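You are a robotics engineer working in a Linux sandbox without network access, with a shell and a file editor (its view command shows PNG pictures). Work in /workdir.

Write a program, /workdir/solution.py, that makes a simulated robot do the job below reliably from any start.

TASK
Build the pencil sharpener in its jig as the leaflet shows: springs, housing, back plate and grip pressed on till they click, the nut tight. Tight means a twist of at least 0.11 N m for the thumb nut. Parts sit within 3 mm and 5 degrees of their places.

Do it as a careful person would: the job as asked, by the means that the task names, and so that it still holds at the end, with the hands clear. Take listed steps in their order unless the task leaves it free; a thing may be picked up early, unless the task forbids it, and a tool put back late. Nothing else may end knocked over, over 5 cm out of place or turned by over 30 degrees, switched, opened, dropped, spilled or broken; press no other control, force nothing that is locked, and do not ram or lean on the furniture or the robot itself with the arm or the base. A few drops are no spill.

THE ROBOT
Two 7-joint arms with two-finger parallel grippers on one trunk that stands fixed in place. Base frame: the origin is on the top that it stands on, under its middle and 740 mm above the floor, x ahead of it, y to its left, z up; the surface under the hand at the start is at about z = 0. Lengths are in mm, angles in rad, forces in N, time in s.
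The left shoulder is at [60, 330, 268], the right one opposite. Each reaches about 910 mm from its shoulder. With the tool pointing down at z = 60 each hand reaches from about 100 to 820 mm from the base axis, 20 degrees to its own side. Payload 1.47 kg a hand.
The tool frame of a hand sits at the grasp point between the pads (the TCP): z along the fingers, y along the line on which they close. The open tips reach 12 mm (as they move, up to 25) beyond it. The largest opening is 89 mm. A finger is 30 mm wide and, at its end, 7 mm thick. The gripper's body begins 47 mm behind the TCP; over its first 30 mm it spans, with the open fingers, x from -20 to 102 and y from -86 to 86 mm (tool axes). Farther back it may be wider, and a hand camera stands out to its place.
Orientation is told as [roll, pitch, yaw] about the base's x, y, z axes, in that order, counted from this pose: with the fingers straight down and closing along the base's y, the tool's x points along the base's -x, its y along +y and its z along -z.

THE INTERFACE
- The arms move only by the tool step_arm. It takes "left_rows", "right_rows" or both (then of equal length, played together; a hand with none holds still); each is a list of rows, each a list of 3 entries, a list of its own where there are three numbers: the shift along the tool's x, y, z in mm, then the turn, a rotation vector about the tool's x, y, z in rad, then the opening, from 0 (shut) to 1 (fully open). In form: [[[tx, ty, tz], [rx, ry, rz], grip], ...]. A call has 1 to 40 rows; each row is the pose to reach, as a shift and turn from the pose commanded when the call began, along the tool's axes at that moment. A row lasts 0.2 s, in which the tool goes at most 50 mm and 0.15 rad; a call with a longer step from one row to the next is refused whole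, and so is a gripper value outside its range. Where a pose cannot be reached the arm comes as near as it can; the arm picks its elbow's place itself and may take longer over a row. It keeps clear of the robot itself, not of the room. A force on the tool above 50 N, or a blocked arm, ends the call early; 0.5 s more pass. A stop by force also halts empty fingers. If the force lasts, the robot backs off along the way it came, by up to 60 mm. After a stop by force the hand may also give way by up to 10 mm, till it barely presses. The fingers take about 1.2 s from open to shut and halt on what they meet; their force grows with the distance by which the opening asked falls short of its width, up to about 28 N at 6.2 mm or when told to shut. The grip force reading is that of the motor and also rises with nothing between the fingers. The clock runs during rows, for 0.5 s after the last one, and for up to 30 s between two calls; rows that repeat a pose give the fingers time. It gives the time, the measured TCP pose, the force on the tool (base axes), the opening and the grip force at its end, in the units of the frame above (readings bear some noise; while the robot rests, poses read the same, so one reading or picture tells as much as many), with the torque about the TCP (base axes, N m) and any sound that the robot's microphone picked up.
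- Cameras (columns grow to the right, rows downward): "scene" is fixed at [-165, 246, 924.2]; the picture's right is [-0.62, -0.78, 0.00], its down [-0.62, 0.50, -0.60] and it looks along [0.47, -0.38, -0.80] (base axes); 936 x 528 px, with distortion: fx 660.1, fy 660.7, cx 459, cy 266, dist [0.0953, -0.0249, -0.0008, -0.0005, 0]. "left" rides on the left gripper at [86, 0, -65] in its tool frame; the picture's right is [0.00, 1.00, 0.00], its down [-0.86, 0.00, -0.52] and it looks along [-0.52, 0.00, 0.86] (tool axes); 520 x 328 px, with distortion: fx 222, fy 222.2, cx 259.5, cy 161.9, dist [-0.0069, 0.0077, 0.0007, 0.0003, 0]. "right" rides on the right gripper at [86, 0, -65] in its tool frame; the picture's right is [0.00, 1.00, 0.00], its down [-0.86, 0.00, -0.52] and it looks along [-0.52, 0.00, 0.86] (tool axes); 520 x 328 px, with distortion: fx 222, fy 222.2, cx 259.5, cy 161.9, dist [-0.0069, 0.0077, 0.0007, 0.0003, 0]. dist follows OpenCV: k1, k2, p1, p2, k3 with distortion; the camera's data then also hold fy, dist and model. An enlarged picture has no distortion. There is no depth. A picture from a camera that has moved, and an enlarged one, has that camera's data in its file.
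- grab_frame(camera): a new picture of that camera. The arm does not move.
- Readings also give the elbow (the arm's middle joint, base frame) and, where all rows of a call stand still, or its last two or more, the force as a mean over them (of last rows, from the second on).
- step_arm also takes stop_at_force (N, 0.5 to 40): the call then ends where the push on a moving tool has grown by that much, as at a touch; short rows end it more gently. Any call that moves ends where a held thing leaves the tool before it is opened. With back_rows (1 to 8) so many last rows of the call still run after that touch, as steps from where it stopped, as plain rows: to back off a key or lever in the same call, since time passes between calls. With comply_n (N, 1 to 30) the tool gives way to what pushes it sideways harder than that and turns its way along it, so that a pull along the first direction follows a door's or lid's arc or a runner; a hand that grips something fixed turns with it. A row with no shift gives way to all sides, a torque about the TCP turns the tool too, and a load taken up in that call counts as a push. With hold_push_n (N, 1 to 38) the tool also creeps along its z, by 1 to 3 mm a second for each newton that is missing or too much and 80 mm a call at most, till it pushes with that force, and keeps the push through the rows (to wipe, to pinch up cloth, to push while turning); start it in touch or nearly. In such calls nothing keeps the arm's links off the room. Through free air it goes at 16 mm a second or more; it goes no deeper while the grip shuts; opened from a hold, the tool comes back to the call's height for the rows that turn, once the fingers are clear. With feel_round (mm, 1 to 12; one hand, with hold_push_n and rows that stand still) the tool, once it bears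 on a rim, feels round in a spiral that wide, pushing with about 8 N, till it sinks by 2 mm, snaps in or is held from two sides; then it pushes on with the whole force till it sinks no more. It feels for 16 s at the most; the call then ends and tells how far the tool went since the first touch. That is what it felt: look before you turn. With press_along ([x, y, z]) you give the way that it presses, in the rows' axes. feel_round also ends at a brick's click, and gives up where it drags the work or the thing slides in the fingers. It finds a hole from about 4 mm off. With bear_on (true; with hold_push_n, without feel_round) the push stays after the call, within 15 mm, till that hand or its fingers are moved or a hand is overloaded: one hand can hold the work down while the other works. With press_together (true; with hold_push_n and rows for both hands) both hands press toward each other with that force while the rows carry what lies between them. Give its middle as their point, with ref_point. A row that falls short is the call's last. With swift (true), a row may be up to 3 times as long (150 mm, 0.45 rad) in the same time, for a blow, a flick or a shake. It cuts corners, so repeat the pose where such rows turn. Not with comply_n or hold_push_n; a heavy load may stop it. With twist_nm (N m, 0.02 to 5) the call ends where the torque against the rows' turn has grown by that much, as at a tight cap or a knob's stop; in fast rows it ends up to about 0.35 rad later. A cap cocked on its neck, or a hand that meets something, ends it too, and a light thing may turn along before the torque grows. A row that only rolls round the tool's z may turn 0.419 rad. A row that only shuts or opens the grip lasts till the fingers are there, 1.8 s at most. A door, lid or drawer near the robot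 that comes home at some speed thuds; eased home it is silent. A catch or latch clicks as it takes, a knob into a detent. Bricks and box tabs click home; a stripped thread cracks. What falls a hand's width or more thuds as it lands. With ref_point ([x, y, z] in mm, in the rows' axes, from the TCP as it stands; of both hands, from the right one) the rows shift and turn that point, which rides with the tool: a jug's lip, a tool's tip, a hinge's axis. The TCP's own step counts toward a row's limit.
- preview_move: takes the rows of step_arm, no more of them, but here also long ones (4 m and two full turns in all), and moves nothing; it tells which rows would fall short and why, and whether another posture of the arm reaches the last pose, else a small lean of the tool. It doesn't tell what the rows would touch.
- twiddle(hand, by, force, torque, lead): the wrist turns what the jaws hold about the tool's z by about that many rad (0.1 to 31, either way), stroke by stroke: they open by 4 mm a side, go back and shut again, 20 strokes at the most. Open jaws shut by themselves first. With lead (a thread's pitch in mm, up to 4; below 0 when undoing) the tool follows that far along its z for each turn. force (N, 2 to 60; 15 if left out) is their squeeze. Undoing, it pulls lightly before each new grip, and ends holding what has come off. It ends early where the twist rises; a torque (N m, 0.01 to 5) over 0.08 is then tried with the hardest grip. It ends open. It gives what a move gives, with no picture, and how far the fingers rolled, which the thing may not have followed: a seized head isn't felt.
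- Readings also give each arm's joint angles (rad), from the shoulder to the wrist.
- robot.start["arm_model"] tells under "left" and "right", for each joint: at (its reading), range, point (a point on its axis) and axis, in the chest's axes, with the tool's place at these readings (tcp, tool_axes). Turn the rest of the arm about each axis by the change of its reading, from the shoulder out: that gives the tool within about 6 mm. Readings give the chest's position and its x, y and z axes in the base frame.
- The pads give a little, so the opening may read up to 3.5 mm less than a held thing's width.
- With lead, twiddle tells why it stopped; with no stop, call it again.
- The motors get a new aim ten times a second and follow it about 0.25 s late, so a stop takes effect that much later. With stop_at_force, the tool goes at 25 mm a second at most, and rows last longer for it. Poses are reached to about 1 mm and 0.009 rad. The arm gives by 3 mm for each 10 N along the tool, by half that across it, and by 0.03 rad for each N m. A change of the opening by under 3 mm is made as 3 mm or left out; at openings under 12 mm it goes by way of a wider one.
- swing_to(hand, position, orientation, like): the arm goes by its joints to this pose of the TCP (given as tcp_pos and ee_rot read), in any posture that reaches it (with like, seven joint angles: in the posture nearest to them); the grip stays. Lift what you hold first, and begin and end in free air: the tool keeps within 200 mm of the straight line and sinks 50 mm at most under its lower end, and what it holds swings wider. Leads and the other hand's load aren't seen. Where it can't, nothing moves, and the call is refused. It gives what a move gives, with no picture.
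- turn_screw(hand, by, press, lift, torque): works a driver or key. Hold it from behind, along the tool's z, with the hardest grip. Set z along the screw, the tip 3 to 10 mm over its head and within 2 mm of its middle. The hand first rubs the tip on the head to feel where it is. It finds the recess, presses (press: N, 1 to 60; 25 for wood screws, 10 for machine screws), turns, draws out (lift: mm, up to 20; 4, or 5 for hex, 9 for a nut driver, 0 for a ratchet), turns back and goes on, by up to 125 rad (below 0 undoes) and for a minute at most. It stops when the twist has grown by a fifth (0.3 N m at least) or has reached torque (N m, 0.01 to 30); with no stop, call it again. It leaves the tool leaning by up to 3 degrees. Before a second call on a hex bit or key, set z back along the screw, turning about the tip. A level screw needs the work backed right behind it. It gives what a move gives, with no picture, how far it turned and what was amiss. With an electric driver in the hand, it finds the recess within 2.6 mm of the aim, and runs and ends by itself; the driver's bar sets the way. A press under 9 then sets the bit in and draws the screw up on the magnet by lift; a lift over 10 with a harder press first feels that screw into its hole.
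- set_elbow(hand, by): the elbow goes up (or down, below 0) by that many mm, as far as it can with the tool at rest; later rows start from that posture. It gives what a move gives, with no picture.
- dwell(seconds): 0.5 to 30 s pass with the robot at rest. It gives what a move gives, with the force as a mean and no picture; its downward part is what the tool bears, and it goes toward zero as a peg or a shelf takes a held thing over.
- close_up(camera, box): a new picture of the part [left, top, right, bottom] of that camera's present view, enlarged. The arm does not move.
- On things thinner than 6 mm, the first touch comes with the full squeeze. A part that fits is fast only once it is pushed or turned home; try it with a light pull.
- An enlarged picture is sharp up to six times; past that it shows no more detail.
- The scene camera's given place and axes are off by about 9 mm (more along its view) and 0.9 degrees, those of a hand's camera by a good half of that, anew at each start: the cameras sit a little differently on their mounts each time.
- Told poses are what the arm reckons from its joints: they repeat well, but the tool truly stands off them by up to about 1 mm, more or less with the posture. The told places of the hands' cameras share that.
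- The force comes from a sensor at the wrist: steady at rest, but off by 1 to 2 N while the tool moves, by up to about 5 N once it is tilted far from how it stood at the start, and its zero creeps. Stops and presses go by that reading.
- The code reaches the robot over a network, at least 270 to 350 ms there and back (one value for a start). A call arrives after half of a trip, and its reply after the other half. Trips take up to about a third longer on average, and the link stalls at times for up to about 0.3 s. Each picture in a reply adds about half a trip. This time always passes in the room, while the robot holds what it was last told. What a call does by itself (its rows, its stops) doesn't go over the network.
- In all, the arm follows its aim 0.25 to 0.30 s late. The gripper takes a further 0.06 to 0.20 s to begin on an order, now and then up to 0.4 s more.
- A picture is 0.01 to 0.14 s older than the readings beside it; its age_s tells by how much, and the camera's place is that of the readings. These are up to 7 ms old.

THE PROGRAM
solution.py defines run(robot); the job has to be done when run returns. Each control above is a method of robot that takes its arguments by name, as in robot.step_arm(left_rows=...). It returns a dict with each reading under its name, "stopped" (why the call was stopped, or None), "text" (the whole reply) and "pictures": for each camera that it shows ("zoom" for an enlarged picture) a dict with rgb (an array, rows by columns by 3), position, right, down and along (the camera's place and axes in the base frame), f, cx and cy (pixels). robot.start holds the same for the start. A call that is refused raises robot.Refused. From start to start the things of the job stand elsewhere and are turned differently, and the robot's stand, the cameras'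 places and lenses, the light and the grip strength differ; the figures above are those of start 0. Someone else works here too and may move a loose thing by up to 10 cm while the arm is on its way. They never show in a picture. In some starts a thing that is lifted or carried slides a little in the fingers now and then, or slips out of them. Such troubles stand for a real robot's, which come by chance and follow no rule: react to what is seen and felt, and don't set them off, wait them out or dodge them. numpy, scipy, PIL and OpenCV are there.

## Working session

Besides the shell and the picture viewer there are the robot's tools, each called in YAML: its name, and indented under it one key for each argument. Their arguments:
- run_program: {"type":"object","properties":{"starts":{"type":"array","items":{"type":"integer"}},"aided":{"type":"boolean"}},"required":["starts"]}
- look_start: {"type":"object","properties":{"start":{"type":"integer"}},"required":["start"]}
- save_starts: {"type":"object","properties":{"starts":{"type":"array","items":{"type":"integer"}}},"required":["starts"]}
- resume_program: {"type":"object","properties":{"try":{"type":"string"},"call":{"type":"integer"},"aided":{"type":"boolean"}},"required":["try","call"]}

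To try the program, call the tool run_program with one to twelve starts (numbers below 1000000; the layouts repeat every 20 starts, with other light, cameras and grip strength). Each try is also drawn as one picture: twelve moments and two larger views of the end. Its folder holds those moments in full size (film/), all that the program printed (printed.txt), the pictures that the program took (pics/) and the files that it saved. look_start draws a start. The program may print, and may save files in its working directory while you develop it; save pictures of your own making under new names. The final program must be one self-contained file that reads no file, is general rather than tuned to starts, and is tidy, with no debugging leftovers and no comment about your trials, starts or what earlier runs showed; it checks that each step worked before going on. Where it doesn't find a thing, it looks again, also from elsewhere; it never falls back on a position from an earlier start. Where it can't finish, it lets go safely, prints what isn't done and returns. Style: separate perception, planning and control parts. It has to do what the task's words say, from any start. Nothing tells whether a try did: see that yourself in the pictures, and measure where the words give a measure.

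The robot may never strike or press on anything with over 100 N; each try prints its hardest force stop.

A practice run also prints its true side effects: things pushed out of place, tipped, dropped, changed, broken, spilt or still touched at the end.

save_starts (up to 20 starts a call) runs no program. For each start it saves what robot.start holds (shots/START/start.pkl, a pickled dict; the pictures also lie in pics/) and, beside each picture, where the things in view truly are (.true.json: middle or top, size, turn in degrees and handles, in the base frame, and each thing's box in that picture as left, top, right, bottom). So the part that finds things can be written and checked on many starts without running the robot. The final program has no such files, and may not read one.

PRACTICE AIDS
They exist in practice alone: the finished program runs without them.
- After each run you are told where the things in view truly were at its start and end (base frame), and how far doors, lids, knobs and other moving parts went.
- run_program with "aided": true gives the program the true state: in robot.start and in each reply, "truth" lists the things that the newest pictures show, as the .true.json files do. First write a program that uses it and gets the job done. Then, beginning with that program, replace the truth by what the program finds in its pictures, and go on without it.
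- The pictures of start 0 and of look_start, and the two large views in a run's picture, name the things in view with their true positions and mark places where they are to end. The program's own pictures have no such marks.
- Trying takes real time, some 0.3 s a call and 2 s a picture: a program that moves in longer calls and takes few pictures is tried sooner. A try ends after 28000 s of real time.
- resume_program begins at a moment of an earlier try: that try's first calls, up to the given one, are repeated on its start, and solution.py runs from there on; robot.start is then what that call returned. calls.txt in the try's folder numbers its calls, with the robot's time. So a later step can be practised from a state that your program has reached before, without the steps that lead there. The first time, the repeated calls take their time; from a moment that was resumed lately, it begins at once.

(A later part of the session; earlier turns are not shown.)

```bash
cd /workdir; cat src/00_head.py src/10_shape.py src/15_parts.py
```

```text
"""Builds the pencil sharpener in its jig, step by step as the leaflet shows.

Sections: geometry, part models, perception, planning, control, the job.
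Lengths are in mm, angles in rad, forces in N.  Poses are 4x4 matrices.
A hand's frame has its origin at the TCP, z towards the wrist and x away from the camera.
The jig's frame has its origin under the spindle, on the table, and x towards the chuck's tabs.
"""
from contextlib import suppress
from copy import copy
from dataclasses import dataclass, field, replace
from functools import cached_property, partial
from itertools import islice, product

import cv2
import numpy as np
from scipy.spatial import ConvexHull, Delaunay, cKDTree
from scipy.spatial.transform import Rotation

# =============================================================================
# Geometry
# =============================================================================

def rigid(rotation=np.eye(3), position=(0, 0, 0)):
    pose = np.eye(4)
    pose[:3, :3], pose[:3, 3] = rotation, position
    return pose


def flat(x=0.0, y=0.0, z=0.0, yaw=0.0):
    """Pose of an upright thing."""
    c, s = np.cos(yaw), np.sin(yaw)
    return rigid([[c, -s, 0], [s, c, 0], [0, 0, 1]], (x, y, z))


def leaning(lean):
    """A turn about y that tips z towards -x."""
    return from_vector([0, 0, 0, 0, -lean, 0])


def inverse(pose):
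    return rigid(pose[:3, :3].T, -pose[:3, :3].T @ pose[:3, 3])


def apply(pose, points):
    return np.asarray(points, float) @ pose[:3, :3].T + pose[:3, 3]


def apply_all(poses, points):
    """One point, or one for each, moved by each of many poses."""
    return (poses[:, :3, :3] @ np.asarray(points)[..., None])[..., 0] + poses[:, :3, 3]


def from_vector(vector):
    """Pose from a shift and a rotation vector, or many poses from as many rows."""
    vector = np.array(vector, float)
    pose = np.zeros((*vector.shape[:-1], 4, 4))
    pose[..., :3, :3], pose[..., :3, 3], pose[..., 3, 3] = Rotation.from_rotvec(vector[..., 3:]).as_matrix(), vector[..., :3], 1
    return pose


def to_vector(pose):
    return np.r_[pose[:3, 3], Rotation.from_matrix(pose[:3, :3]).as_rotvec()]


def shifted(pose, dx=0.0, dy=0.0, dz=0.0):
    return flat(dx, dy, dz) @ pose


def yaw_of(pose):
    return float(np.arctan2(-pose[0, 1], pose[1, 1]))


def upright(pose):
    return flat(*pose[:3, 3], yaw_of(pose))


def between(a, b, share):
    return a @ from_vector(share * to_vector(inverse(a) @ b))


def steps_along(poses, shift, turn):
    """The poses after the first, with others put between them so that no step is longer than this shift and turn."""
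    path = []
    for start, goal in zip(poses, poses[1:]):
        step = to_vector(inverse(start) @ goal)
        n = int(max(1, np.ceil(np.linalg.norm(step[:3]) / shift), np.ceil(np.linalg.norm(step[3:]) / turn)))
        path += [between(start, goal, (i + 1) / n) for i in range(n)]
    return path


def distance(a, b):
    return float(np.linalg.norm(a[:3, 3] - b[:3, 3]))


def distance_across(a, b):
    return float(np.linalg.norm(a[:2, 3] - b[:2, 3]))


def grid(low, high, step):
    x, y = np.meshgrid(np.arange(low[0] + step / 2, high[0], step), np.arange(low[1] + step / 2, high[1], step))
    return np.c_[x.ravel(), y.ravel()]


def at_height(xy, z):
    return np.c_[xy, np.full(len(xy), z)]


def tilt_of(pose):
    return float(np.arccos(np.clip(pose[2, 2], -1, 1)))


def lean_of(pose):
    return float(np.arctan2(-pose[0, 2], pose[2, 2]))


def wrap(angle, period=2 * np.pi):
    return (angle + period / 2) % period - period / 2


def unit(vectors):
    return vectors / np.maximum(np.linalg.norm(vectors, axis=-1, keepdims=True), 1e-9)


def cross2(a, b):
    return a[..., 0] * b[..., 1] - a[..., 1] * b[..., 0]


# =============================================================================
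# Part models
# =============================================================================

TABLE_HEIGHT = 0.4
ROUND = 24


@dataclass
class Prism:
    """An upright solid between two heights; its first loop is the outline, the others are holes.  A clear one shows its far edges."""
    loops: list
    low: float
    high: float
    colour: str = ""
    clear: bool = False

    def __post_init__(self):
        self.starts = np.vstack(self.loops)
        self.runs = np.vstack([np.roll(loop, -1, 0) - loop for loop in self.loops])
        self.corner_min, self.corner_max = self.starts.min(0), self.starts.max(0)

    def covers(self, xy):
        rise = xy[:, None, 1] - self.starts[:, 1]
        spans = (rise >= 0) != (rise - self.runs[:, 1] >= 0)
        left = cross2(self.runs, xy[:, None] - self.starts) * self.runs[:, 1] > 0
        return (spans & left).sum(1) % 2 == 1

    @cached_property
    def corners(self):
        return np.r_[at_height(self.loops[0], self.low), at_height(self.loops[0], self.high)]

    def face(self, step):
        """Points inside the top face."""
        xy = grid(self.corner_min, self.corner_max, step)
        return at_height(xy[self.covers(xy)], self.high)

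    def border(self, step):
        """Points round the top face."""
        counts = np.ceil(np.linalg.norm(self.runs, axis=1) / step).astype(int)
        xy = [start + np.outer(np.arange(n) / max(n, 1), run) for start, run, n in zip(self.starts, self.runs, counts)]
        return at_height(np.vstack(xy), self.high)

    def wall(self, step, count):
        """Points round the sides, in that many rings."""
        return self.border(step) - np.outer(np.linspace(0, self.high - self.low, count), (0, 0, 1))[:, None]

    def upper_side(self, up, step):
        """Points on the side that faces this way."""
        if abs(up[2]) > 0.75:
            return self.face(2 * step) - (0, 0, (up[2] < 0) * (self.high - self.low))
        rings = self.wall(step, 8)[1:-1]
        heights = rings[0] @ up
        return rings[:, heights > heights.max() - np.ptp(heights) / 4].reshape(-1, 3)

    def blocks(self, points, eye):
        """Which of the sight lines from the points to the eye pass through this solid."""
        rays = eye - points
        slope = np.where(np.abs(rays[:, 2]) < 1e-6, 1e-6, rays[:, 2])
        t = np.sort(np.c_[self.low - points[:, 2], self.high - points[:, 2]] / slope[:, None], axis=1).clip(0, 1)
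        a, b = points[:, :2] + t[:, :1] * rays[:, :2], points[:, :2] + t[:, 1:] * rays[:, :2]
        near = np.flatnonzero((t[:, 1] > t[:, 0]) & (np.maximum(a, b) > self.corner_min).all(1)
                              & (np.minimum(a, b) < self.corner_max).all(1))
        hit = np.zeros(len(points), bool)
        if len(near):
            a, step = a[near], (b - a)[near, None]
            gap = self.starts - a[:, None]
            det = cross2(step, self.runs) + 1e-12
            s, u = cross2(gap, self.runs) / det, cross2(gap, step) / det
            hit[near] = ((s > 0) & (s < 1) & (u >= 0) & (u < 1)).any(1) | self.covers(a)
        return hit


class Shape:
    """A rigid thing: solids that hide and collide, and points on the edges that a camera can see.

    An edge point has a tangent and an outward direction.  With a radius it lies inside a rounded
    edge or on a cylinder's axis, and what is seen is the silhouette at that distance from it.
    """

    def __init__(self, spacing=1.0):
        self.spacing = spacing
        self.prisms = []
        self.rows = []
        self._edges = None

    @property
    def edges(self):
        if self._edges is None:
            table = np.vstack(self.rows)
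            self._edges = table[:, :3], table[:, 3:6], table[:, 6:9], table[:, 9], table[:, 10]
        return self._edges

    @cached_property
    def tops(self):
        """Points on what a hand meets from above."""
        return np.vstack([points for p in self.prisms for points in (p.border(4 * self.spacing), p.face(8 * self.spacing))])

    @cached_property
    def skin(self):
        """Points all over it."""
        step = 4 * self.spacing
        return np.vstack([self.tops, *(ring for p in self.prisms for ring in p.wall(step, 2 + int((p.high - p.low) / step))[1:])])

    def cloud(self, pose):
        """The points that a hand has to keep away from."""
        return apply(pose, self.tops if tilt_of(pose) < 0.3 else self.skin)

    @cached_property
    def corners(self):
        """Points that span the shape, and its origin, which is where it stands."""
        return np.vstack([prism.corners for prism in self.prisms] + [(0, 0, 0)])

    @cached_property
    def radius(self):
        return float(np.linalg.norm(self.corners[:, :2], axis=1).max())

    @cached_property
    def height(self):
        return float(self.corners[:, 2].max())

    @cached_property
    def middle(self):
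        return (self.corners.min(0) + self.corners.max(0)) / 2

    def heights(self, pose):
        return apply(pose, self.corners)[:, 2]

    def on_table(self, pose):
        """The pose in which it comes to rest when it is let go just over the table."""
        pose = upright(pose) if tilt_of(pose) < 0.3 else pose
        return shifted(pose, dz=TABLE_HEIGHT - self.heights(pose).min())

    @cached_property
    def rests(self):
        """The poses in which it lies still on the table without standing tall; the first one is upright."""
        columns = np.vstack([at_height(p.face(self.spacing)[:, :2], (p.low + p.high) / 2) for p in self.prisms])
        centre = np.average(columns, 0, np.concatenate([[p.high - p.low] * len(p.face(self.spacing)) for p in self.prisms]))
        planes = np.unique(ConvexHull(self.corners).equations.round(4), axis=0)
        ups, heights = -planes[:, :3], -planes @ (*centre, 1)
        steady = ((heights * ups.T).T @ ups.T - heights).max(1) < 0.05
        ups = [(0, 0, 1), *ups[steady & (ups[:, 2] < 0.8) & (heights < centre[2] + 17)]]
        return np.array([self.on_table(leaning(np.arccos(z)) @ flat(yaw=-np.arctan2(y, x))) for x, y, z in ups])

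    @cached_property
    def bounds(self):
        (x0, y0, low), (x1, y1, high) = self.corners.min(0), self.corners.max(0)
        return Prism([rectangle(x0, x1, y0, y1)], low, high)

    def count(self, length, least=2):
        return max(least, int(round(length / self.spacing)))

    def add(self, points, tangents, outward, radius=0.0, weight=1.0):
        n = len(points)
        self.rows.append(np.c_[points, np.broadcast_to(tangents, (n, 3)), np.broadcast_to(outward, (n, 3)),
                               np.full(n, radius), np.full(n, weight)])
        self._edges = None

    def line(self, a, b, outward, radius=0.0, weight=1.0):
        a, b = np.array(a, float), np.array(b, float)
        n = self.count(np.linalg.norm(b - a))
        self.add(a + np.outer((np.arange(n) + 0.5) / n, b - a), unit(b - a), outward, radius, weight)

    def arc(self, x, y, z, r, start=0.0, sweep=2 * np.pi, side=1, radius=0.0, weight=1.0):
        n = self.count(r * sweep, int(sweep * 4))
        angle = start + sweep * (np.arange(n) + 0.5) / n
        c, s, zero = np.cos(angle), np.sin(angle), np.zeros(n)
        self.add(np.c_[x + r * c, y + r * s, zero + z], np.c_[-s, c, zero], np.c_[side * c, side * s, zero + 0.5],
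                 radius, weight)

    def flanks(self, x, y, r, low, high, weight=1.0):
        """The two silhouettes of an upright cylinder."""
        for a, b in ((low, high), (high, low)):
            self.line((x, y, a), (x, y, b), (0, 0, 0), r, weight)

    def rim(self, x0, x1, y0, y1, z, corners=(0, 0), side=1, radius=0.0, weight=1.0):
        """A level rectangle; corners are the radii at its low-x and high-x ends."""
        back, front = corners
        self.line((x0 + back, y0, z), (x1 - front, y0, z), (0, -side, 0.5), radius, weight)
        self.line((x0 + back, y1, z), (x1 - front, y1, z), (0, side, 0.5), radius, weight)
        self.line((x0, y0 + back, z), (x0, y1 - back, z), (-side, 0, 0.5), radius, weight)
        self.line((x1, y0 + front, z), (x1, y1 - front, z), (side, 0, 0.5), radius, weight)
        for x, y, r, start in corner_arcs(x0, x1, y0, y1, corners):
            if r > 1:
                self.arc(x, y, z, r, start, np.pi / 2, side, radius, weight)

    def uprights(self, x0, x1, y0, y1, low, high, corners=(0, 0), weight=1.0):
        for x, y, r, start in corner_arcs(x0, x1, y0, y1, corners):
            middle = start + np.pi / 4
            self.line((x, y, low), (x, y, high), (np.cos(middle), np.sin(middle), 0), r, weight)

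    def solid(self, outline, low, high, colour, holes=(), clear=False):
        self.prisms.append(Prism([outline, *holes], low, high, colour, clear))

    def box(self, x0, x1, y0, y1, low, high, colour, corners=(0, 0), holes=(), bevel=0.0, weight=1.0, foot=0.5):
        """A block; its top edges may be rounded by the bevel, and its foot line counts less."""
        y0, y1 = sorted((y0, y1))
        self.solid(rectangle(x0, x1, y0, y1, corners), low, high - 0.6 * bevel, colour, holes)
        inner = tuple(max(0.0, r - bevel) for r in corners)
        self.rim(x0 + bevel, x1 - bevel, y0 + bevel, y1 - bevel, high - bevel, inner, 1, bevel, weight)
        if foot:
            self.rim(x0, x1, y0, y1, low + 0.5 * bevel, corners, weight=weight * foot)
        self.uprights(x0, x1, y0, y1, low + bevel, high - bevel, corners, weight)

    def guide(self, x0, x1, y0, y1, low, high, colour, inset, taper):
        """A block whose top is chamfered."""
        y0, y1 = sorted((y0, y1))
        self.box(x0, x1, y0, y1, low, high - taper, colour)
        self.solid(rectangle(x0 + inset, x1 - inset, y0 + inset, y1 - inset), high - taper, high, colour)
        self.rim(x0 + inset, x1 - inset, y0 + inset, y1 - inset, high, weight=0.5)

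    def cylinder(self, x, y, r, low, high, colour, bore=0.0, bevel=0.0, weight=1.0, foot=0.5):
        self.solid(circle(x, y, r), low, high - 0.6 * bevel, colour, [circle(x, y, bore)] if bore else ())
        self.flanks(x, y, r, low + bevel, high - bevel, weight)
        self.arc(x, y, high - bevel, r - bevel, radius=bevel, weight=weight)
        if foot:
            self.arc(x, y, low + bevel, r, weight=weight * foot)
        if bore:
            self.arc(x, y, high - bevel, bore, side=-1, weight=weight)

    def pin(self, x, y, r, low, high, colour, tip, taper=2.0, weight=1.0):
        """A rod whose end tapers to the tip radius."""
        self.solid(circle(x, y, r), low, high - taper, colour)
        self.solid(circle(x, y, tip), high - taper, high, colour)
        self.flanks(x, y, r, low + 1, high - taper, weight)
        self.arc(x, y, high, tip, weight=weight)


def joined(bodies):
    """One shape made of several upright ones, given as (shape, pose)."""
    whole = Shape()
    for shape, pose in bodies:
        pose = upright(pose)
        turn, (x, y, z) = pose[:3, :3].T, pose[:3, 3]
        points, tangents, outward, radius, weight = shape.edges
        whole.rows.append(np.c_[apply(pose, points), tangents @ turn, outward @ turn, radius, weight])
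        whole.prisms += [Prism([loop @ turn[:2, :2] + (x, y) for loop in p.loops], p.low + z, p.high + z, p.colour, p.clear)
< truncated lines 365-397 >
...-23.5, -20, 20, 10, 15.5, "grey", 1.0, 1.5)
    for side in (1, -1):
        shape.box(-38, -14, side * 45, side * 67, 0, 3, "dark")
        shape.guide(6, 22, side * 23.5, side * 35.5, 10, 22.5, "grey", 1.0, 1.5)
        shape.guide(23.5, 29.5, side * 16, side * 22, 10, 15.5, "grey", 1.0, 1.5)
        for x0, x1, y0, y1 in ((-78, -66, 29.5, 35.5), (6, 18, 29.5, 35.5), (-88.5, -82.5, 12, 24), (30.5, 34.5, 16, 22)):
            shape.guide(x0, x1, side * y0, side * y1, 10, 28, "brass", 1.0, 2.0)
    return shape


def block_shape():
    shape = Shape(1.5)
    shape.box(-100, 100, -25, 25, 0, 12, "wood", corners=(4.4, 4.4), bevel=0.5)
    return shape


def chuck_shape():
    shape = Shape(1.0)
    shape.box(-23, 23, -23, 23, 0, 12, "brass", corners=(7.5, 7.5), bevel=0.7, holes=[circle(0, 0, 5.5)])
    shape.arc(0, 0, 11.5, 5.5, side=-1)
    for side, (x, y) in zip((1, -1), RODS):
        shape.pin(x, y, 2.5, 12, 46, "steel", 1.5)
        shape.box(23, 40, side * 5, side * 13, 0, 10, "cream", bevel=1, weight=0.5)
    return shape


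def front_plate_shape():
    shape = Shape(1.0)
    window, bores = (-75.5, -32.5, -23.5, 23.5), [(0, 0, 4.55)] + [(x, y, 3.1) for x, y in RODS]
    shape.box(*BODY, 0, 8, "teal", BODY_CORNERS, [rectangle(*window)] + [circle(*bore) for bore in bores], bevel=0.5)
    for z in (0, 8):
        shape.rim(*window, z, side=-1)
        for x, y, r in bores:
            shape.arc(x, y, z, r, side=-1)
    shape.cylinder(0, 0, 11, 8, 12.5, "teal", bore=8.4)
    for x, y in POSTS:
        shape.cylinder(x, y, 4, 8, 48, "teal")
        shape.pin(x, y, 2, 48, 58, "teal", 1.2)
    for lip in ((-21, 9, 24, 25.6), (-21, 9, -25.6, -24), (25, 26.6, -9, 9), (-78.6, -77, -9, 9)):
        shape.box(*lip, 8, 12, "teal", bevel=0.6, weight=0.4)
    return shape


def spring_shape():
    shape = Shape(0.5)
    shape.cylinder(0, 0, 5, 0.6, 20, "steel", weight=0.4, foot=1)
    shape.cylinder(0, 0, 5, 20, 29, "black")
    return shape


def drawer_shape():
    shape = Shape(1.0)
    shape.solid(rectangle(-21, 21, -23, 23), 0, 54, "clear", clear=True)
    for z, inset, weight in ((2, 0, 1.0), (52, 0, 0.7), (54, 1, 0.7)):
        shape.rim(inset - 21, 21 - inset, inset - 23, 23 - inset, z, weight=weight)
    shape.uprights(-21, 21, -23, 23, 2, 52, weight=0.6)
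    for side in (1, -1):
        shape.line((21, side * 20, 3), (21, side * 20, 51), (1, 0, 0))
        shape.line((side * 20, -22, 0), (side * 20, 22, 0), (side, 0, 0))
    shape.solid(rectangle(12.1, 16.3, -19.8, 19.8), 54, 54.1, "red")
    shape.rim(12.1, 16.3, -19.8, 19.8, 54.1, weight=2)
    return shape


def sleeve_shape(radius, height, bore, colour):
    shape = Shape(0.5)
    shape.cylinder(0, 0, radius, 0, height, colour, bore=bore, bevel=0.4)
    return shape


def spindle_shape():
    shape = Shape(0.5)
    shape.cylinder(0, 0, 3.5, 2, 10, "steel")
    shape.cylinder(0, 0, 8, 10, 15, "steel")
    shape.box(6.5, 14.8, -4.5, 4.5, 10.5, 14.3, "steel")
    shape.pin(ROLLER_ORBIT, 0, 2, 14.3, 40, "steel", 1.2)
    shape.cylinder(0, 0, 4, 15, 65, "steel")
    shape.box(-2.8, 2.8, -2.8, 2.8, 65, 71, "steel", weight=2, foot=1)
    shape.pin(0, 0, 2.5, 72, 84, "steel", 1.5, taper=1)
    return shape


def roller_shape():
    shape = Shape(0.5)
    shape.cylinder(0, 0, 6, 0, 22, "steel", weight=0.4)
    shape.solid(circle(0, 0, 5), 22, 28, "brass", [circle(0, 0, 2.3)])
    shape.arc(0, 0, 28, 2.3, side=-1, weight=3)
    return shape


def ring_gear_shape():
    shape = Shape(0.8)
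    shape.solid(circle(0, 0, 21), 0, 8, "cream", [circle(0, 0, 15.5)])
    shape.flanks(0, 0, 21, 0, 8)
    for z, weight in ((0, 0.5), (8, 1.0)):
        shape.arc(0, 0, z, 21, weight=weight)
    for x, y in POSTS:
        shape.cylinder(x, y, 4.7, 0, 8, "cream", bore=2.4, weight=2)
    return shape


def housing_shape():
    shape = Shape(1.5)
    inside, corners = (-79, 27, -26, 26), (1.4, 10.5)
    shape.box(*BODY, 0, 52, "red", BODY_CORNERS, [rectangle(*inside, corners)])
    for z in (0, 52):
        shape.rim(*inside, z, corners, side=-1)
    return shape


def back_plate_shape():
    shape = Shape(1.2)
    shape.box(*BODY, 3, 11, "teal", BODY_CORNERS, [circle(0, 0, 4.6)], bevel=0.6)
    shape.arc(0, 0, 11, 4.6, side=-1, weight=2)
    return shape


def crank_shape():
    shape = Shape(0.6)
    taper = np.arcsin((9 - 6) / CRANK_LENGTH)
    ends = [(0, 9, -np.pi / 2 - taper, np.pi + 2 * taper), (-CRANK_LENGTH, 6, np.pi / 2 + taper, np.pi - 2 * taper)]
    outline = [(x + r * np.cos(a), r * np.sin(a)) for x, r, start, sweep in ends for a in start + np.linspace(0, sweep, 12)]
    shape.solid(np.array(outline), 0, 8, "steel", [rectangle(-3.2, 3.2, -3.2, 3.2)])
    for z in (0, 8):
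        for x, r, start, sweep in ends:
            shape.arc(x, 0, z, r, start, sweep)
        shape.line((*outline[11], z), (*outline[12], z), (0, 1, 0.5))
        shape.line((*outline[23], z), (*outline[0], z), (0, -1, 0.5))
    for x, r, _, _ in ends:
        shape.flanks(x, 0, r, 0, 8)
    shape.rim(-3.2, 3.2, -3.2, 3.2, 8, side=-1, weight=2.5)
    shape.pin(-CRANK_LENGTH, 0, 2.5, 8, 24, "steel", 1.5)
    return shape


def grip_shape():
    shape = Shape(0.5)
    shape.cylinder(0, 0, 7.6, 0, 16.7, "cream", foot=1)
    for r, high in ((8.6, 20), (6.5, 25)):
        shape.solid(circle(0, 0, r), 19, high, "cream")
        shape.arc(0, 0, high, r)
    return shape


def nut_shape():
    shape = Shape(0.6)
    shape.cylinder(0, 0, 12, 4, 13, "brass", weight=0.5)
    shape.arc(0, 0, 13, 2.8, side=-1, weight=3)
    shape.solid(circle(0, 0, 6.8), 0, 4, "brass", [circle(0, 0, 2.8)])
    shape.arc(0, 0, 0, 6.8)
    shape.arc(0, 0, 0, 2.8, side=-1, weight=2)
    return shape


def leaflet_shape():
    """A white sheet on a board that leans back towards x."""
    shape = Shape(4.0)
    foot, top, half = np.array([-97.5, 0, 5]), np.array([52, 0, 263]), np.array([0, 210, 0])
    for side, end in ((-1, foot), (1, top)):
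        shape.line(foot + side * half, top + side * half, (0, side, 0))
        shape.line(end - half, end + half, side * unit(top - foot))
    stairs = np.linspace(foot, top, 21)
    for (x0, _, z0), (x1, _, z1) in zip(stairs, stairs[1:]):
        shape.solid(rectangle(x0, x1 + 4, -210, 210), z0 - 5, z1, "white", clear=True)
    return shape


def arm_base_shape():
    shape = Shape(2.0)
    shape.solid(circle(0, 0, 63), 0, 10, "white")
    for low, high in ((0, 30), (30, 60), (60, 100), (100, 150), (150, 210)):
        shape.solid(circle(0, 0, 47), low, high, "white")
    shape.solid(circle(0, 0, 60), 210, 320, "white")
    return shape


def trunk_shape():
    shape = Shape(2.0)
    for low, high in ((0, 20), (20, 60)):
        shape.solid(circle(0, 0, 50), low, high, "dark")
    shape.solid(rectangle(-50, 75, -25, 25), 85, 118, "dark")
    shape.solid(circle(-75, 0, 36), 85, 125, "dark")
    for low in range(120, 720, 40):
        shape.solid(circle(-0.3 * (low - 100), 0, 25), low, low + 40, "dark")
    return shape


FULL_OPENING = 88.8
PAD_HALF_WIDTH = 16.0
TOOL_AXES = np.array([-1.0, 1.0, -1.0])


def finger_reach(opening):
    """How far the tips lie beyond the TCP; the fingers swing on links."""
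    return float(np.sqrt(55 ** 2 - (opening / 2 - 8.93) ** 2) - 30.04)


def finger_boxes(opening):
    """The fingers as boxes (x0, x1, y0, y1, z0) in the hand's frame."""
    tip, gap = -finger_reach(opening), opening / 2
    finger = [(-16, 16, gap, gap + 7, tip), (-8, 8, gap + 7, gap + 14, tip + 8), (-18, 18, gap, gap + 30, tip + 41),
              (-20, 20, gap, gap + 42, tip + 55), (-9, 9, gap, gap + 52, tip + 61)]
    return finger + [(x0, x1, -y1, -y0, z) for x0, x1, y0, y1, z in finger]


def hand_boxes(opening):
    body = [(-24, 24, -53, 53, 48), (-38, 38, -53, 53, 75), (0, 64, -22, 22, 80), (-48, 48, -48, 48, 130)]
    return finger_boxes(opening) + body + [(-104, 0, -40, 40, 67), (-122, 0, -40, 40, 84)]


def fingers_shape(opening):
    """What the fingers hide from the hand's own camera."""
    shape = Shape()
    for x0, x1, y0, y1, z in finger_boxes(opening):
        shape.solid(rectangle(x0, x1, y0, y1), z, 80, "black")
    return shape


@dataclass
class Grasp:
    """Where the fingers take a part: a spot on it, the height of the tips, its width there and the hand's heading.

    aside puts the spot that far towards the camera's edge of the pads.  The hand leans about the lower corners of its tips.
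    gape is how much wider than the part the fingers are opened.  All this is told in the part's frame, or in one set in it.
    """
    x: float
    y: float
    tip: float
    width: float
    yaw: float
    aside: float = 0.0
    lean: float = 0.0
    gape: float = 12.0
    frame: np.ndarray = field(default_factory=flat)

    @property
    def hand(self):
        """The hand's pose in the part's frame."""
        edge = np.copysign(PAD_HALF_WIDTH, self.lean)
        corner = flat(self.x, self.y, self.tip, self.yaw) @ flat(self.aside - edge) @ leaning(self.lean)
        return self.frame @ corner @ flat(edge, 0, finger_reach(self.width))

    @property
    def opening(self):
        return min(self.width + self.gape, FULL_OPENING)

    @property
    def squeeze(self):
        """The opening asked for to hold the part: enough for the full force, but not to catch a slipping part by a pin."""
        return self.width - 10 if self.width >= 24 else 0.0


def grasps(x, y, tip, width, yaw=np.pi, ways=2, aside=0.0):
    return [Grasp(x, y, tip, width, yaw + i * 2 * np.pi / ways, aside) for i in range(ways)]


@dataclass(eq=False)
class Part:
    """A thing on the table, and for the sharpener's parts how it is taken and fitted.

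    turns: in how many ways it looks the same when turned.  seat: its place in the jig's frame.
    halts: the heights above the seat at which it is lined up, each with the part that it has to meet.
    grasps: how it is held to be fitted, best first.  handles: how else it may be held to be moved.
    rest: the height above the seat at which it comes to a stop, or is let go if the fingers have no room lower down.
    leeway: how much higher it may stop and still count as in.
    peek: how far the hand stands back along its x at a halt, so that the part doesn't hide what it has to meet.
    touch: the force at which its last descent is stopped.
    sure: the score from which on a search counts as having found it.  sure_fallen: the same for a close look after a fall.
    leans: between which angles the hand may lean as it puts the part down.
    """
    name: str
    shape: Shape
    turns: int = 1
    seat: np.ndarray = None
    halts: list = ()
    grasps: list = ()
    handles: list = ()
    rest: float = 0.0
    leeway: float = 1.4
    slides_home: bool = False
    clicks: bool = False
    peek: float = 0.0
    touch: float = 5.0
    sure: float = 0.55
    sure_fallen: float = 0.6
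    leans: tuple = (-1.2, 0.7)

    @property
    def waists(self):
        """Where it is taken when it has fallen over; a round part near the top of its widest stretch."""
        if self.turns == ROUND:
            top = max(self.shape.prisms, key=lambda prism: (prism.corner_max[0], prism.high)).high
            return grasps(0, 0, top - 5, self.grasps[0].width, ways=12)
        return [replace(grasp, tip=grasp.tip + 10) for grasp in (*self.handles, *self.grasps)]

    def stance(self, held):
        """How it is set down by a hand that holds it so and has no heading: as near to upright as the hand can lean."""
        x, y, z = held[:3, :3] @ self.shape.rests[:, 2, :3].T
        leans = np.arctan2(x, z)
        too_far = (np.abs(y) > 0.35) | (leans != leans.clip(*self.leans))
        costs = 10 * too_far - self.shape.rests[:, 2, 2] + (np.abs(y) + np.abs(leans)) / 10
        return self.shape.on_table(leaning(leans[costs.argmin()]) @ held)


CRANK_SAG = 0.16
TRUNK, ARM_BASE = trunk_shape(), arm_base_shape()
JIG = Part("jig", jig_shape(), seat=flat(), sure=0.22)
BLOCK = Part("pegged block", block_shape())
LEAFLET = Part("leaflet", leaflet_shape())
CHUCK = Part("chuck", chuck_shape(), 1, flat(0, 0, 10), [(21, JIG)], grasps(-11.75, 0, 3, 46),
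             grasps(*RODS[0], 20, 5, ways=12) + grasps(*RODS[1], 20, 5, ways=12))
FRONT = Part("front plate", front_plate_shape(), 1, flat(0, 0, 22.5), [(38, JIG)], grasps(-20, 0, 2, 58),
             grasps(*POSTS[0], 28, 8, ways=12) + grasps(*POSTS[1], 28, 8, ways=12))
SPRINGS = [Part(f"spring {i + 1}", spring_shape(), ROUND, flat(x, y, 30.5), [(30, CHUCK)], grasps(0, 0, 20, 10, 0.75 * np.pi),
                rest=2.2, clicks=True) for i, (x, y) in enumerate(RODS)]
BUSH = Part("bush", sleeve_shape(8, 14, 4.05, "brass"), ROUND, flat(0, 0, 30.5), [(48, FRONT), (8, FRONT)],
            grasps(0, 0, 8, 16, 1.25 * np.pi, aside=12.7), grasps(0, 0, 2, 16, ways=1), rest=1.5, slides_home=True, touch=1.5)
DRAWER = Part("drawer", drawer_shape(), 1, flat(-54, 0, 22.5), [(16, FRONT)], grasps(0, 0, 32, 46),
              grasps(0, 0, 32, 42, np.pi / 2), sure=0.42, sure_fallen=0.4)
SPINDLE = Part("spindle", spindle_shape(), 1, flat(0, 0, 34.5, np.pi), [(14, BUSH)], grasps(0, 0, 46, 8, 0),
               grasps(0, 0, 50, 8, ways=12), leeway=6, sure_fallen=0.4, leans=(-0.4, 0.7))
ROLLER = Part("roller", roller_shape(), ROUND, flat(-ROLLER_ORBIT, 0, 49.5), [(29, SPINDLE)], grasps(0, 0, 20, 12),
              rest=13, slides_home=True, peek=3)
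RING = Part("ring gear", ring_gear_shape(), 2, flat(0, 0, 70.5), [(14, FRONT)], grasps(0, 0, 2, 42, 0.75 * np.pi),
            [Grasp(0, 0, 1.5, 42, 0.75 * np.pi + turn) for turn in (0, -0.3, 0.3, -0.55, 0.55)] + [Grasp(0, 0, 1.5, 56, np.pi / 4)])
HOUSING = Part("housing", housing_shape(), 1, flat(0, 0, 30.5), [(56, FRONT), (8, FRONT)], grasps(-26, 0, 36, 58),
               grasps(-80.5, 0, 36, 3, np.pi / 2) + grasps(28.5, 0, 36, 3, np.pi / 2), rest=1.4, clicks=True)
BACK = Part("back plate", back_plate_shape(), 1, flat(0, 0, 79.5), [(41, SPINDLE), (7, HOUSING)], grasps(-22, 0, 4.5, 58),
            rest=0.7, clicks=True)
COLLAR = Part("collar", sleeve_shape(9, 8, 4.85, "black"), ROUND, flat(0, 0, 90.5), [(32, SPINDLE)], grasps(0, 0, 2, 18, ways=4),
              grasps(0, 0, 0.6, 18, ways=1), peek=8)
CRANK = Part("crank", crank_shape(), 1, flat(0, 0, 99.5), [(23, SPINDLE)], grasps(-8, 0, 2, 18),
             grasps(-CRANK_LENGTH, 0, 10, 5, ways=24), peek=8)
NUT = Part("thumb nut", nut_shape(), ROUND, flat(0, 0, 107.5), [(15, SPINDLE)], grasps(0, 0, 5, 24, ways=4),
           grasps(0, 0, 0.8, 24, ways=1), rest=5, peek=12, touch=3)
GRIP = Part("grip", grip_shape(), ROUND, flat(-CRANK_LENGTH, 0, 107.5), [(20, CRANK)], grasps(0, 0, 10, 17, ways=4),
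            rest=0.9, clicks=True, peek=6, sure=0.38)
STEPS = [CHUCK, FRONT, *SPRINGS, BUSH, DRAWER, SPINDLE, ROLLER, RING, HOUSING, BACK, COLLAR, CRANK, NUT, GRIP]
PEGS = {SPINDLE: flat(-70, 0, 2), ROLLER: flat(-15, 0, 12), SPRINGS[0]: flat(30, 0, 12), SPRINGS[1]: flat(75, 0, 12)}
TURNING = [SPINDLE, ROLLER, CRANK, NUT, GRIP]
```

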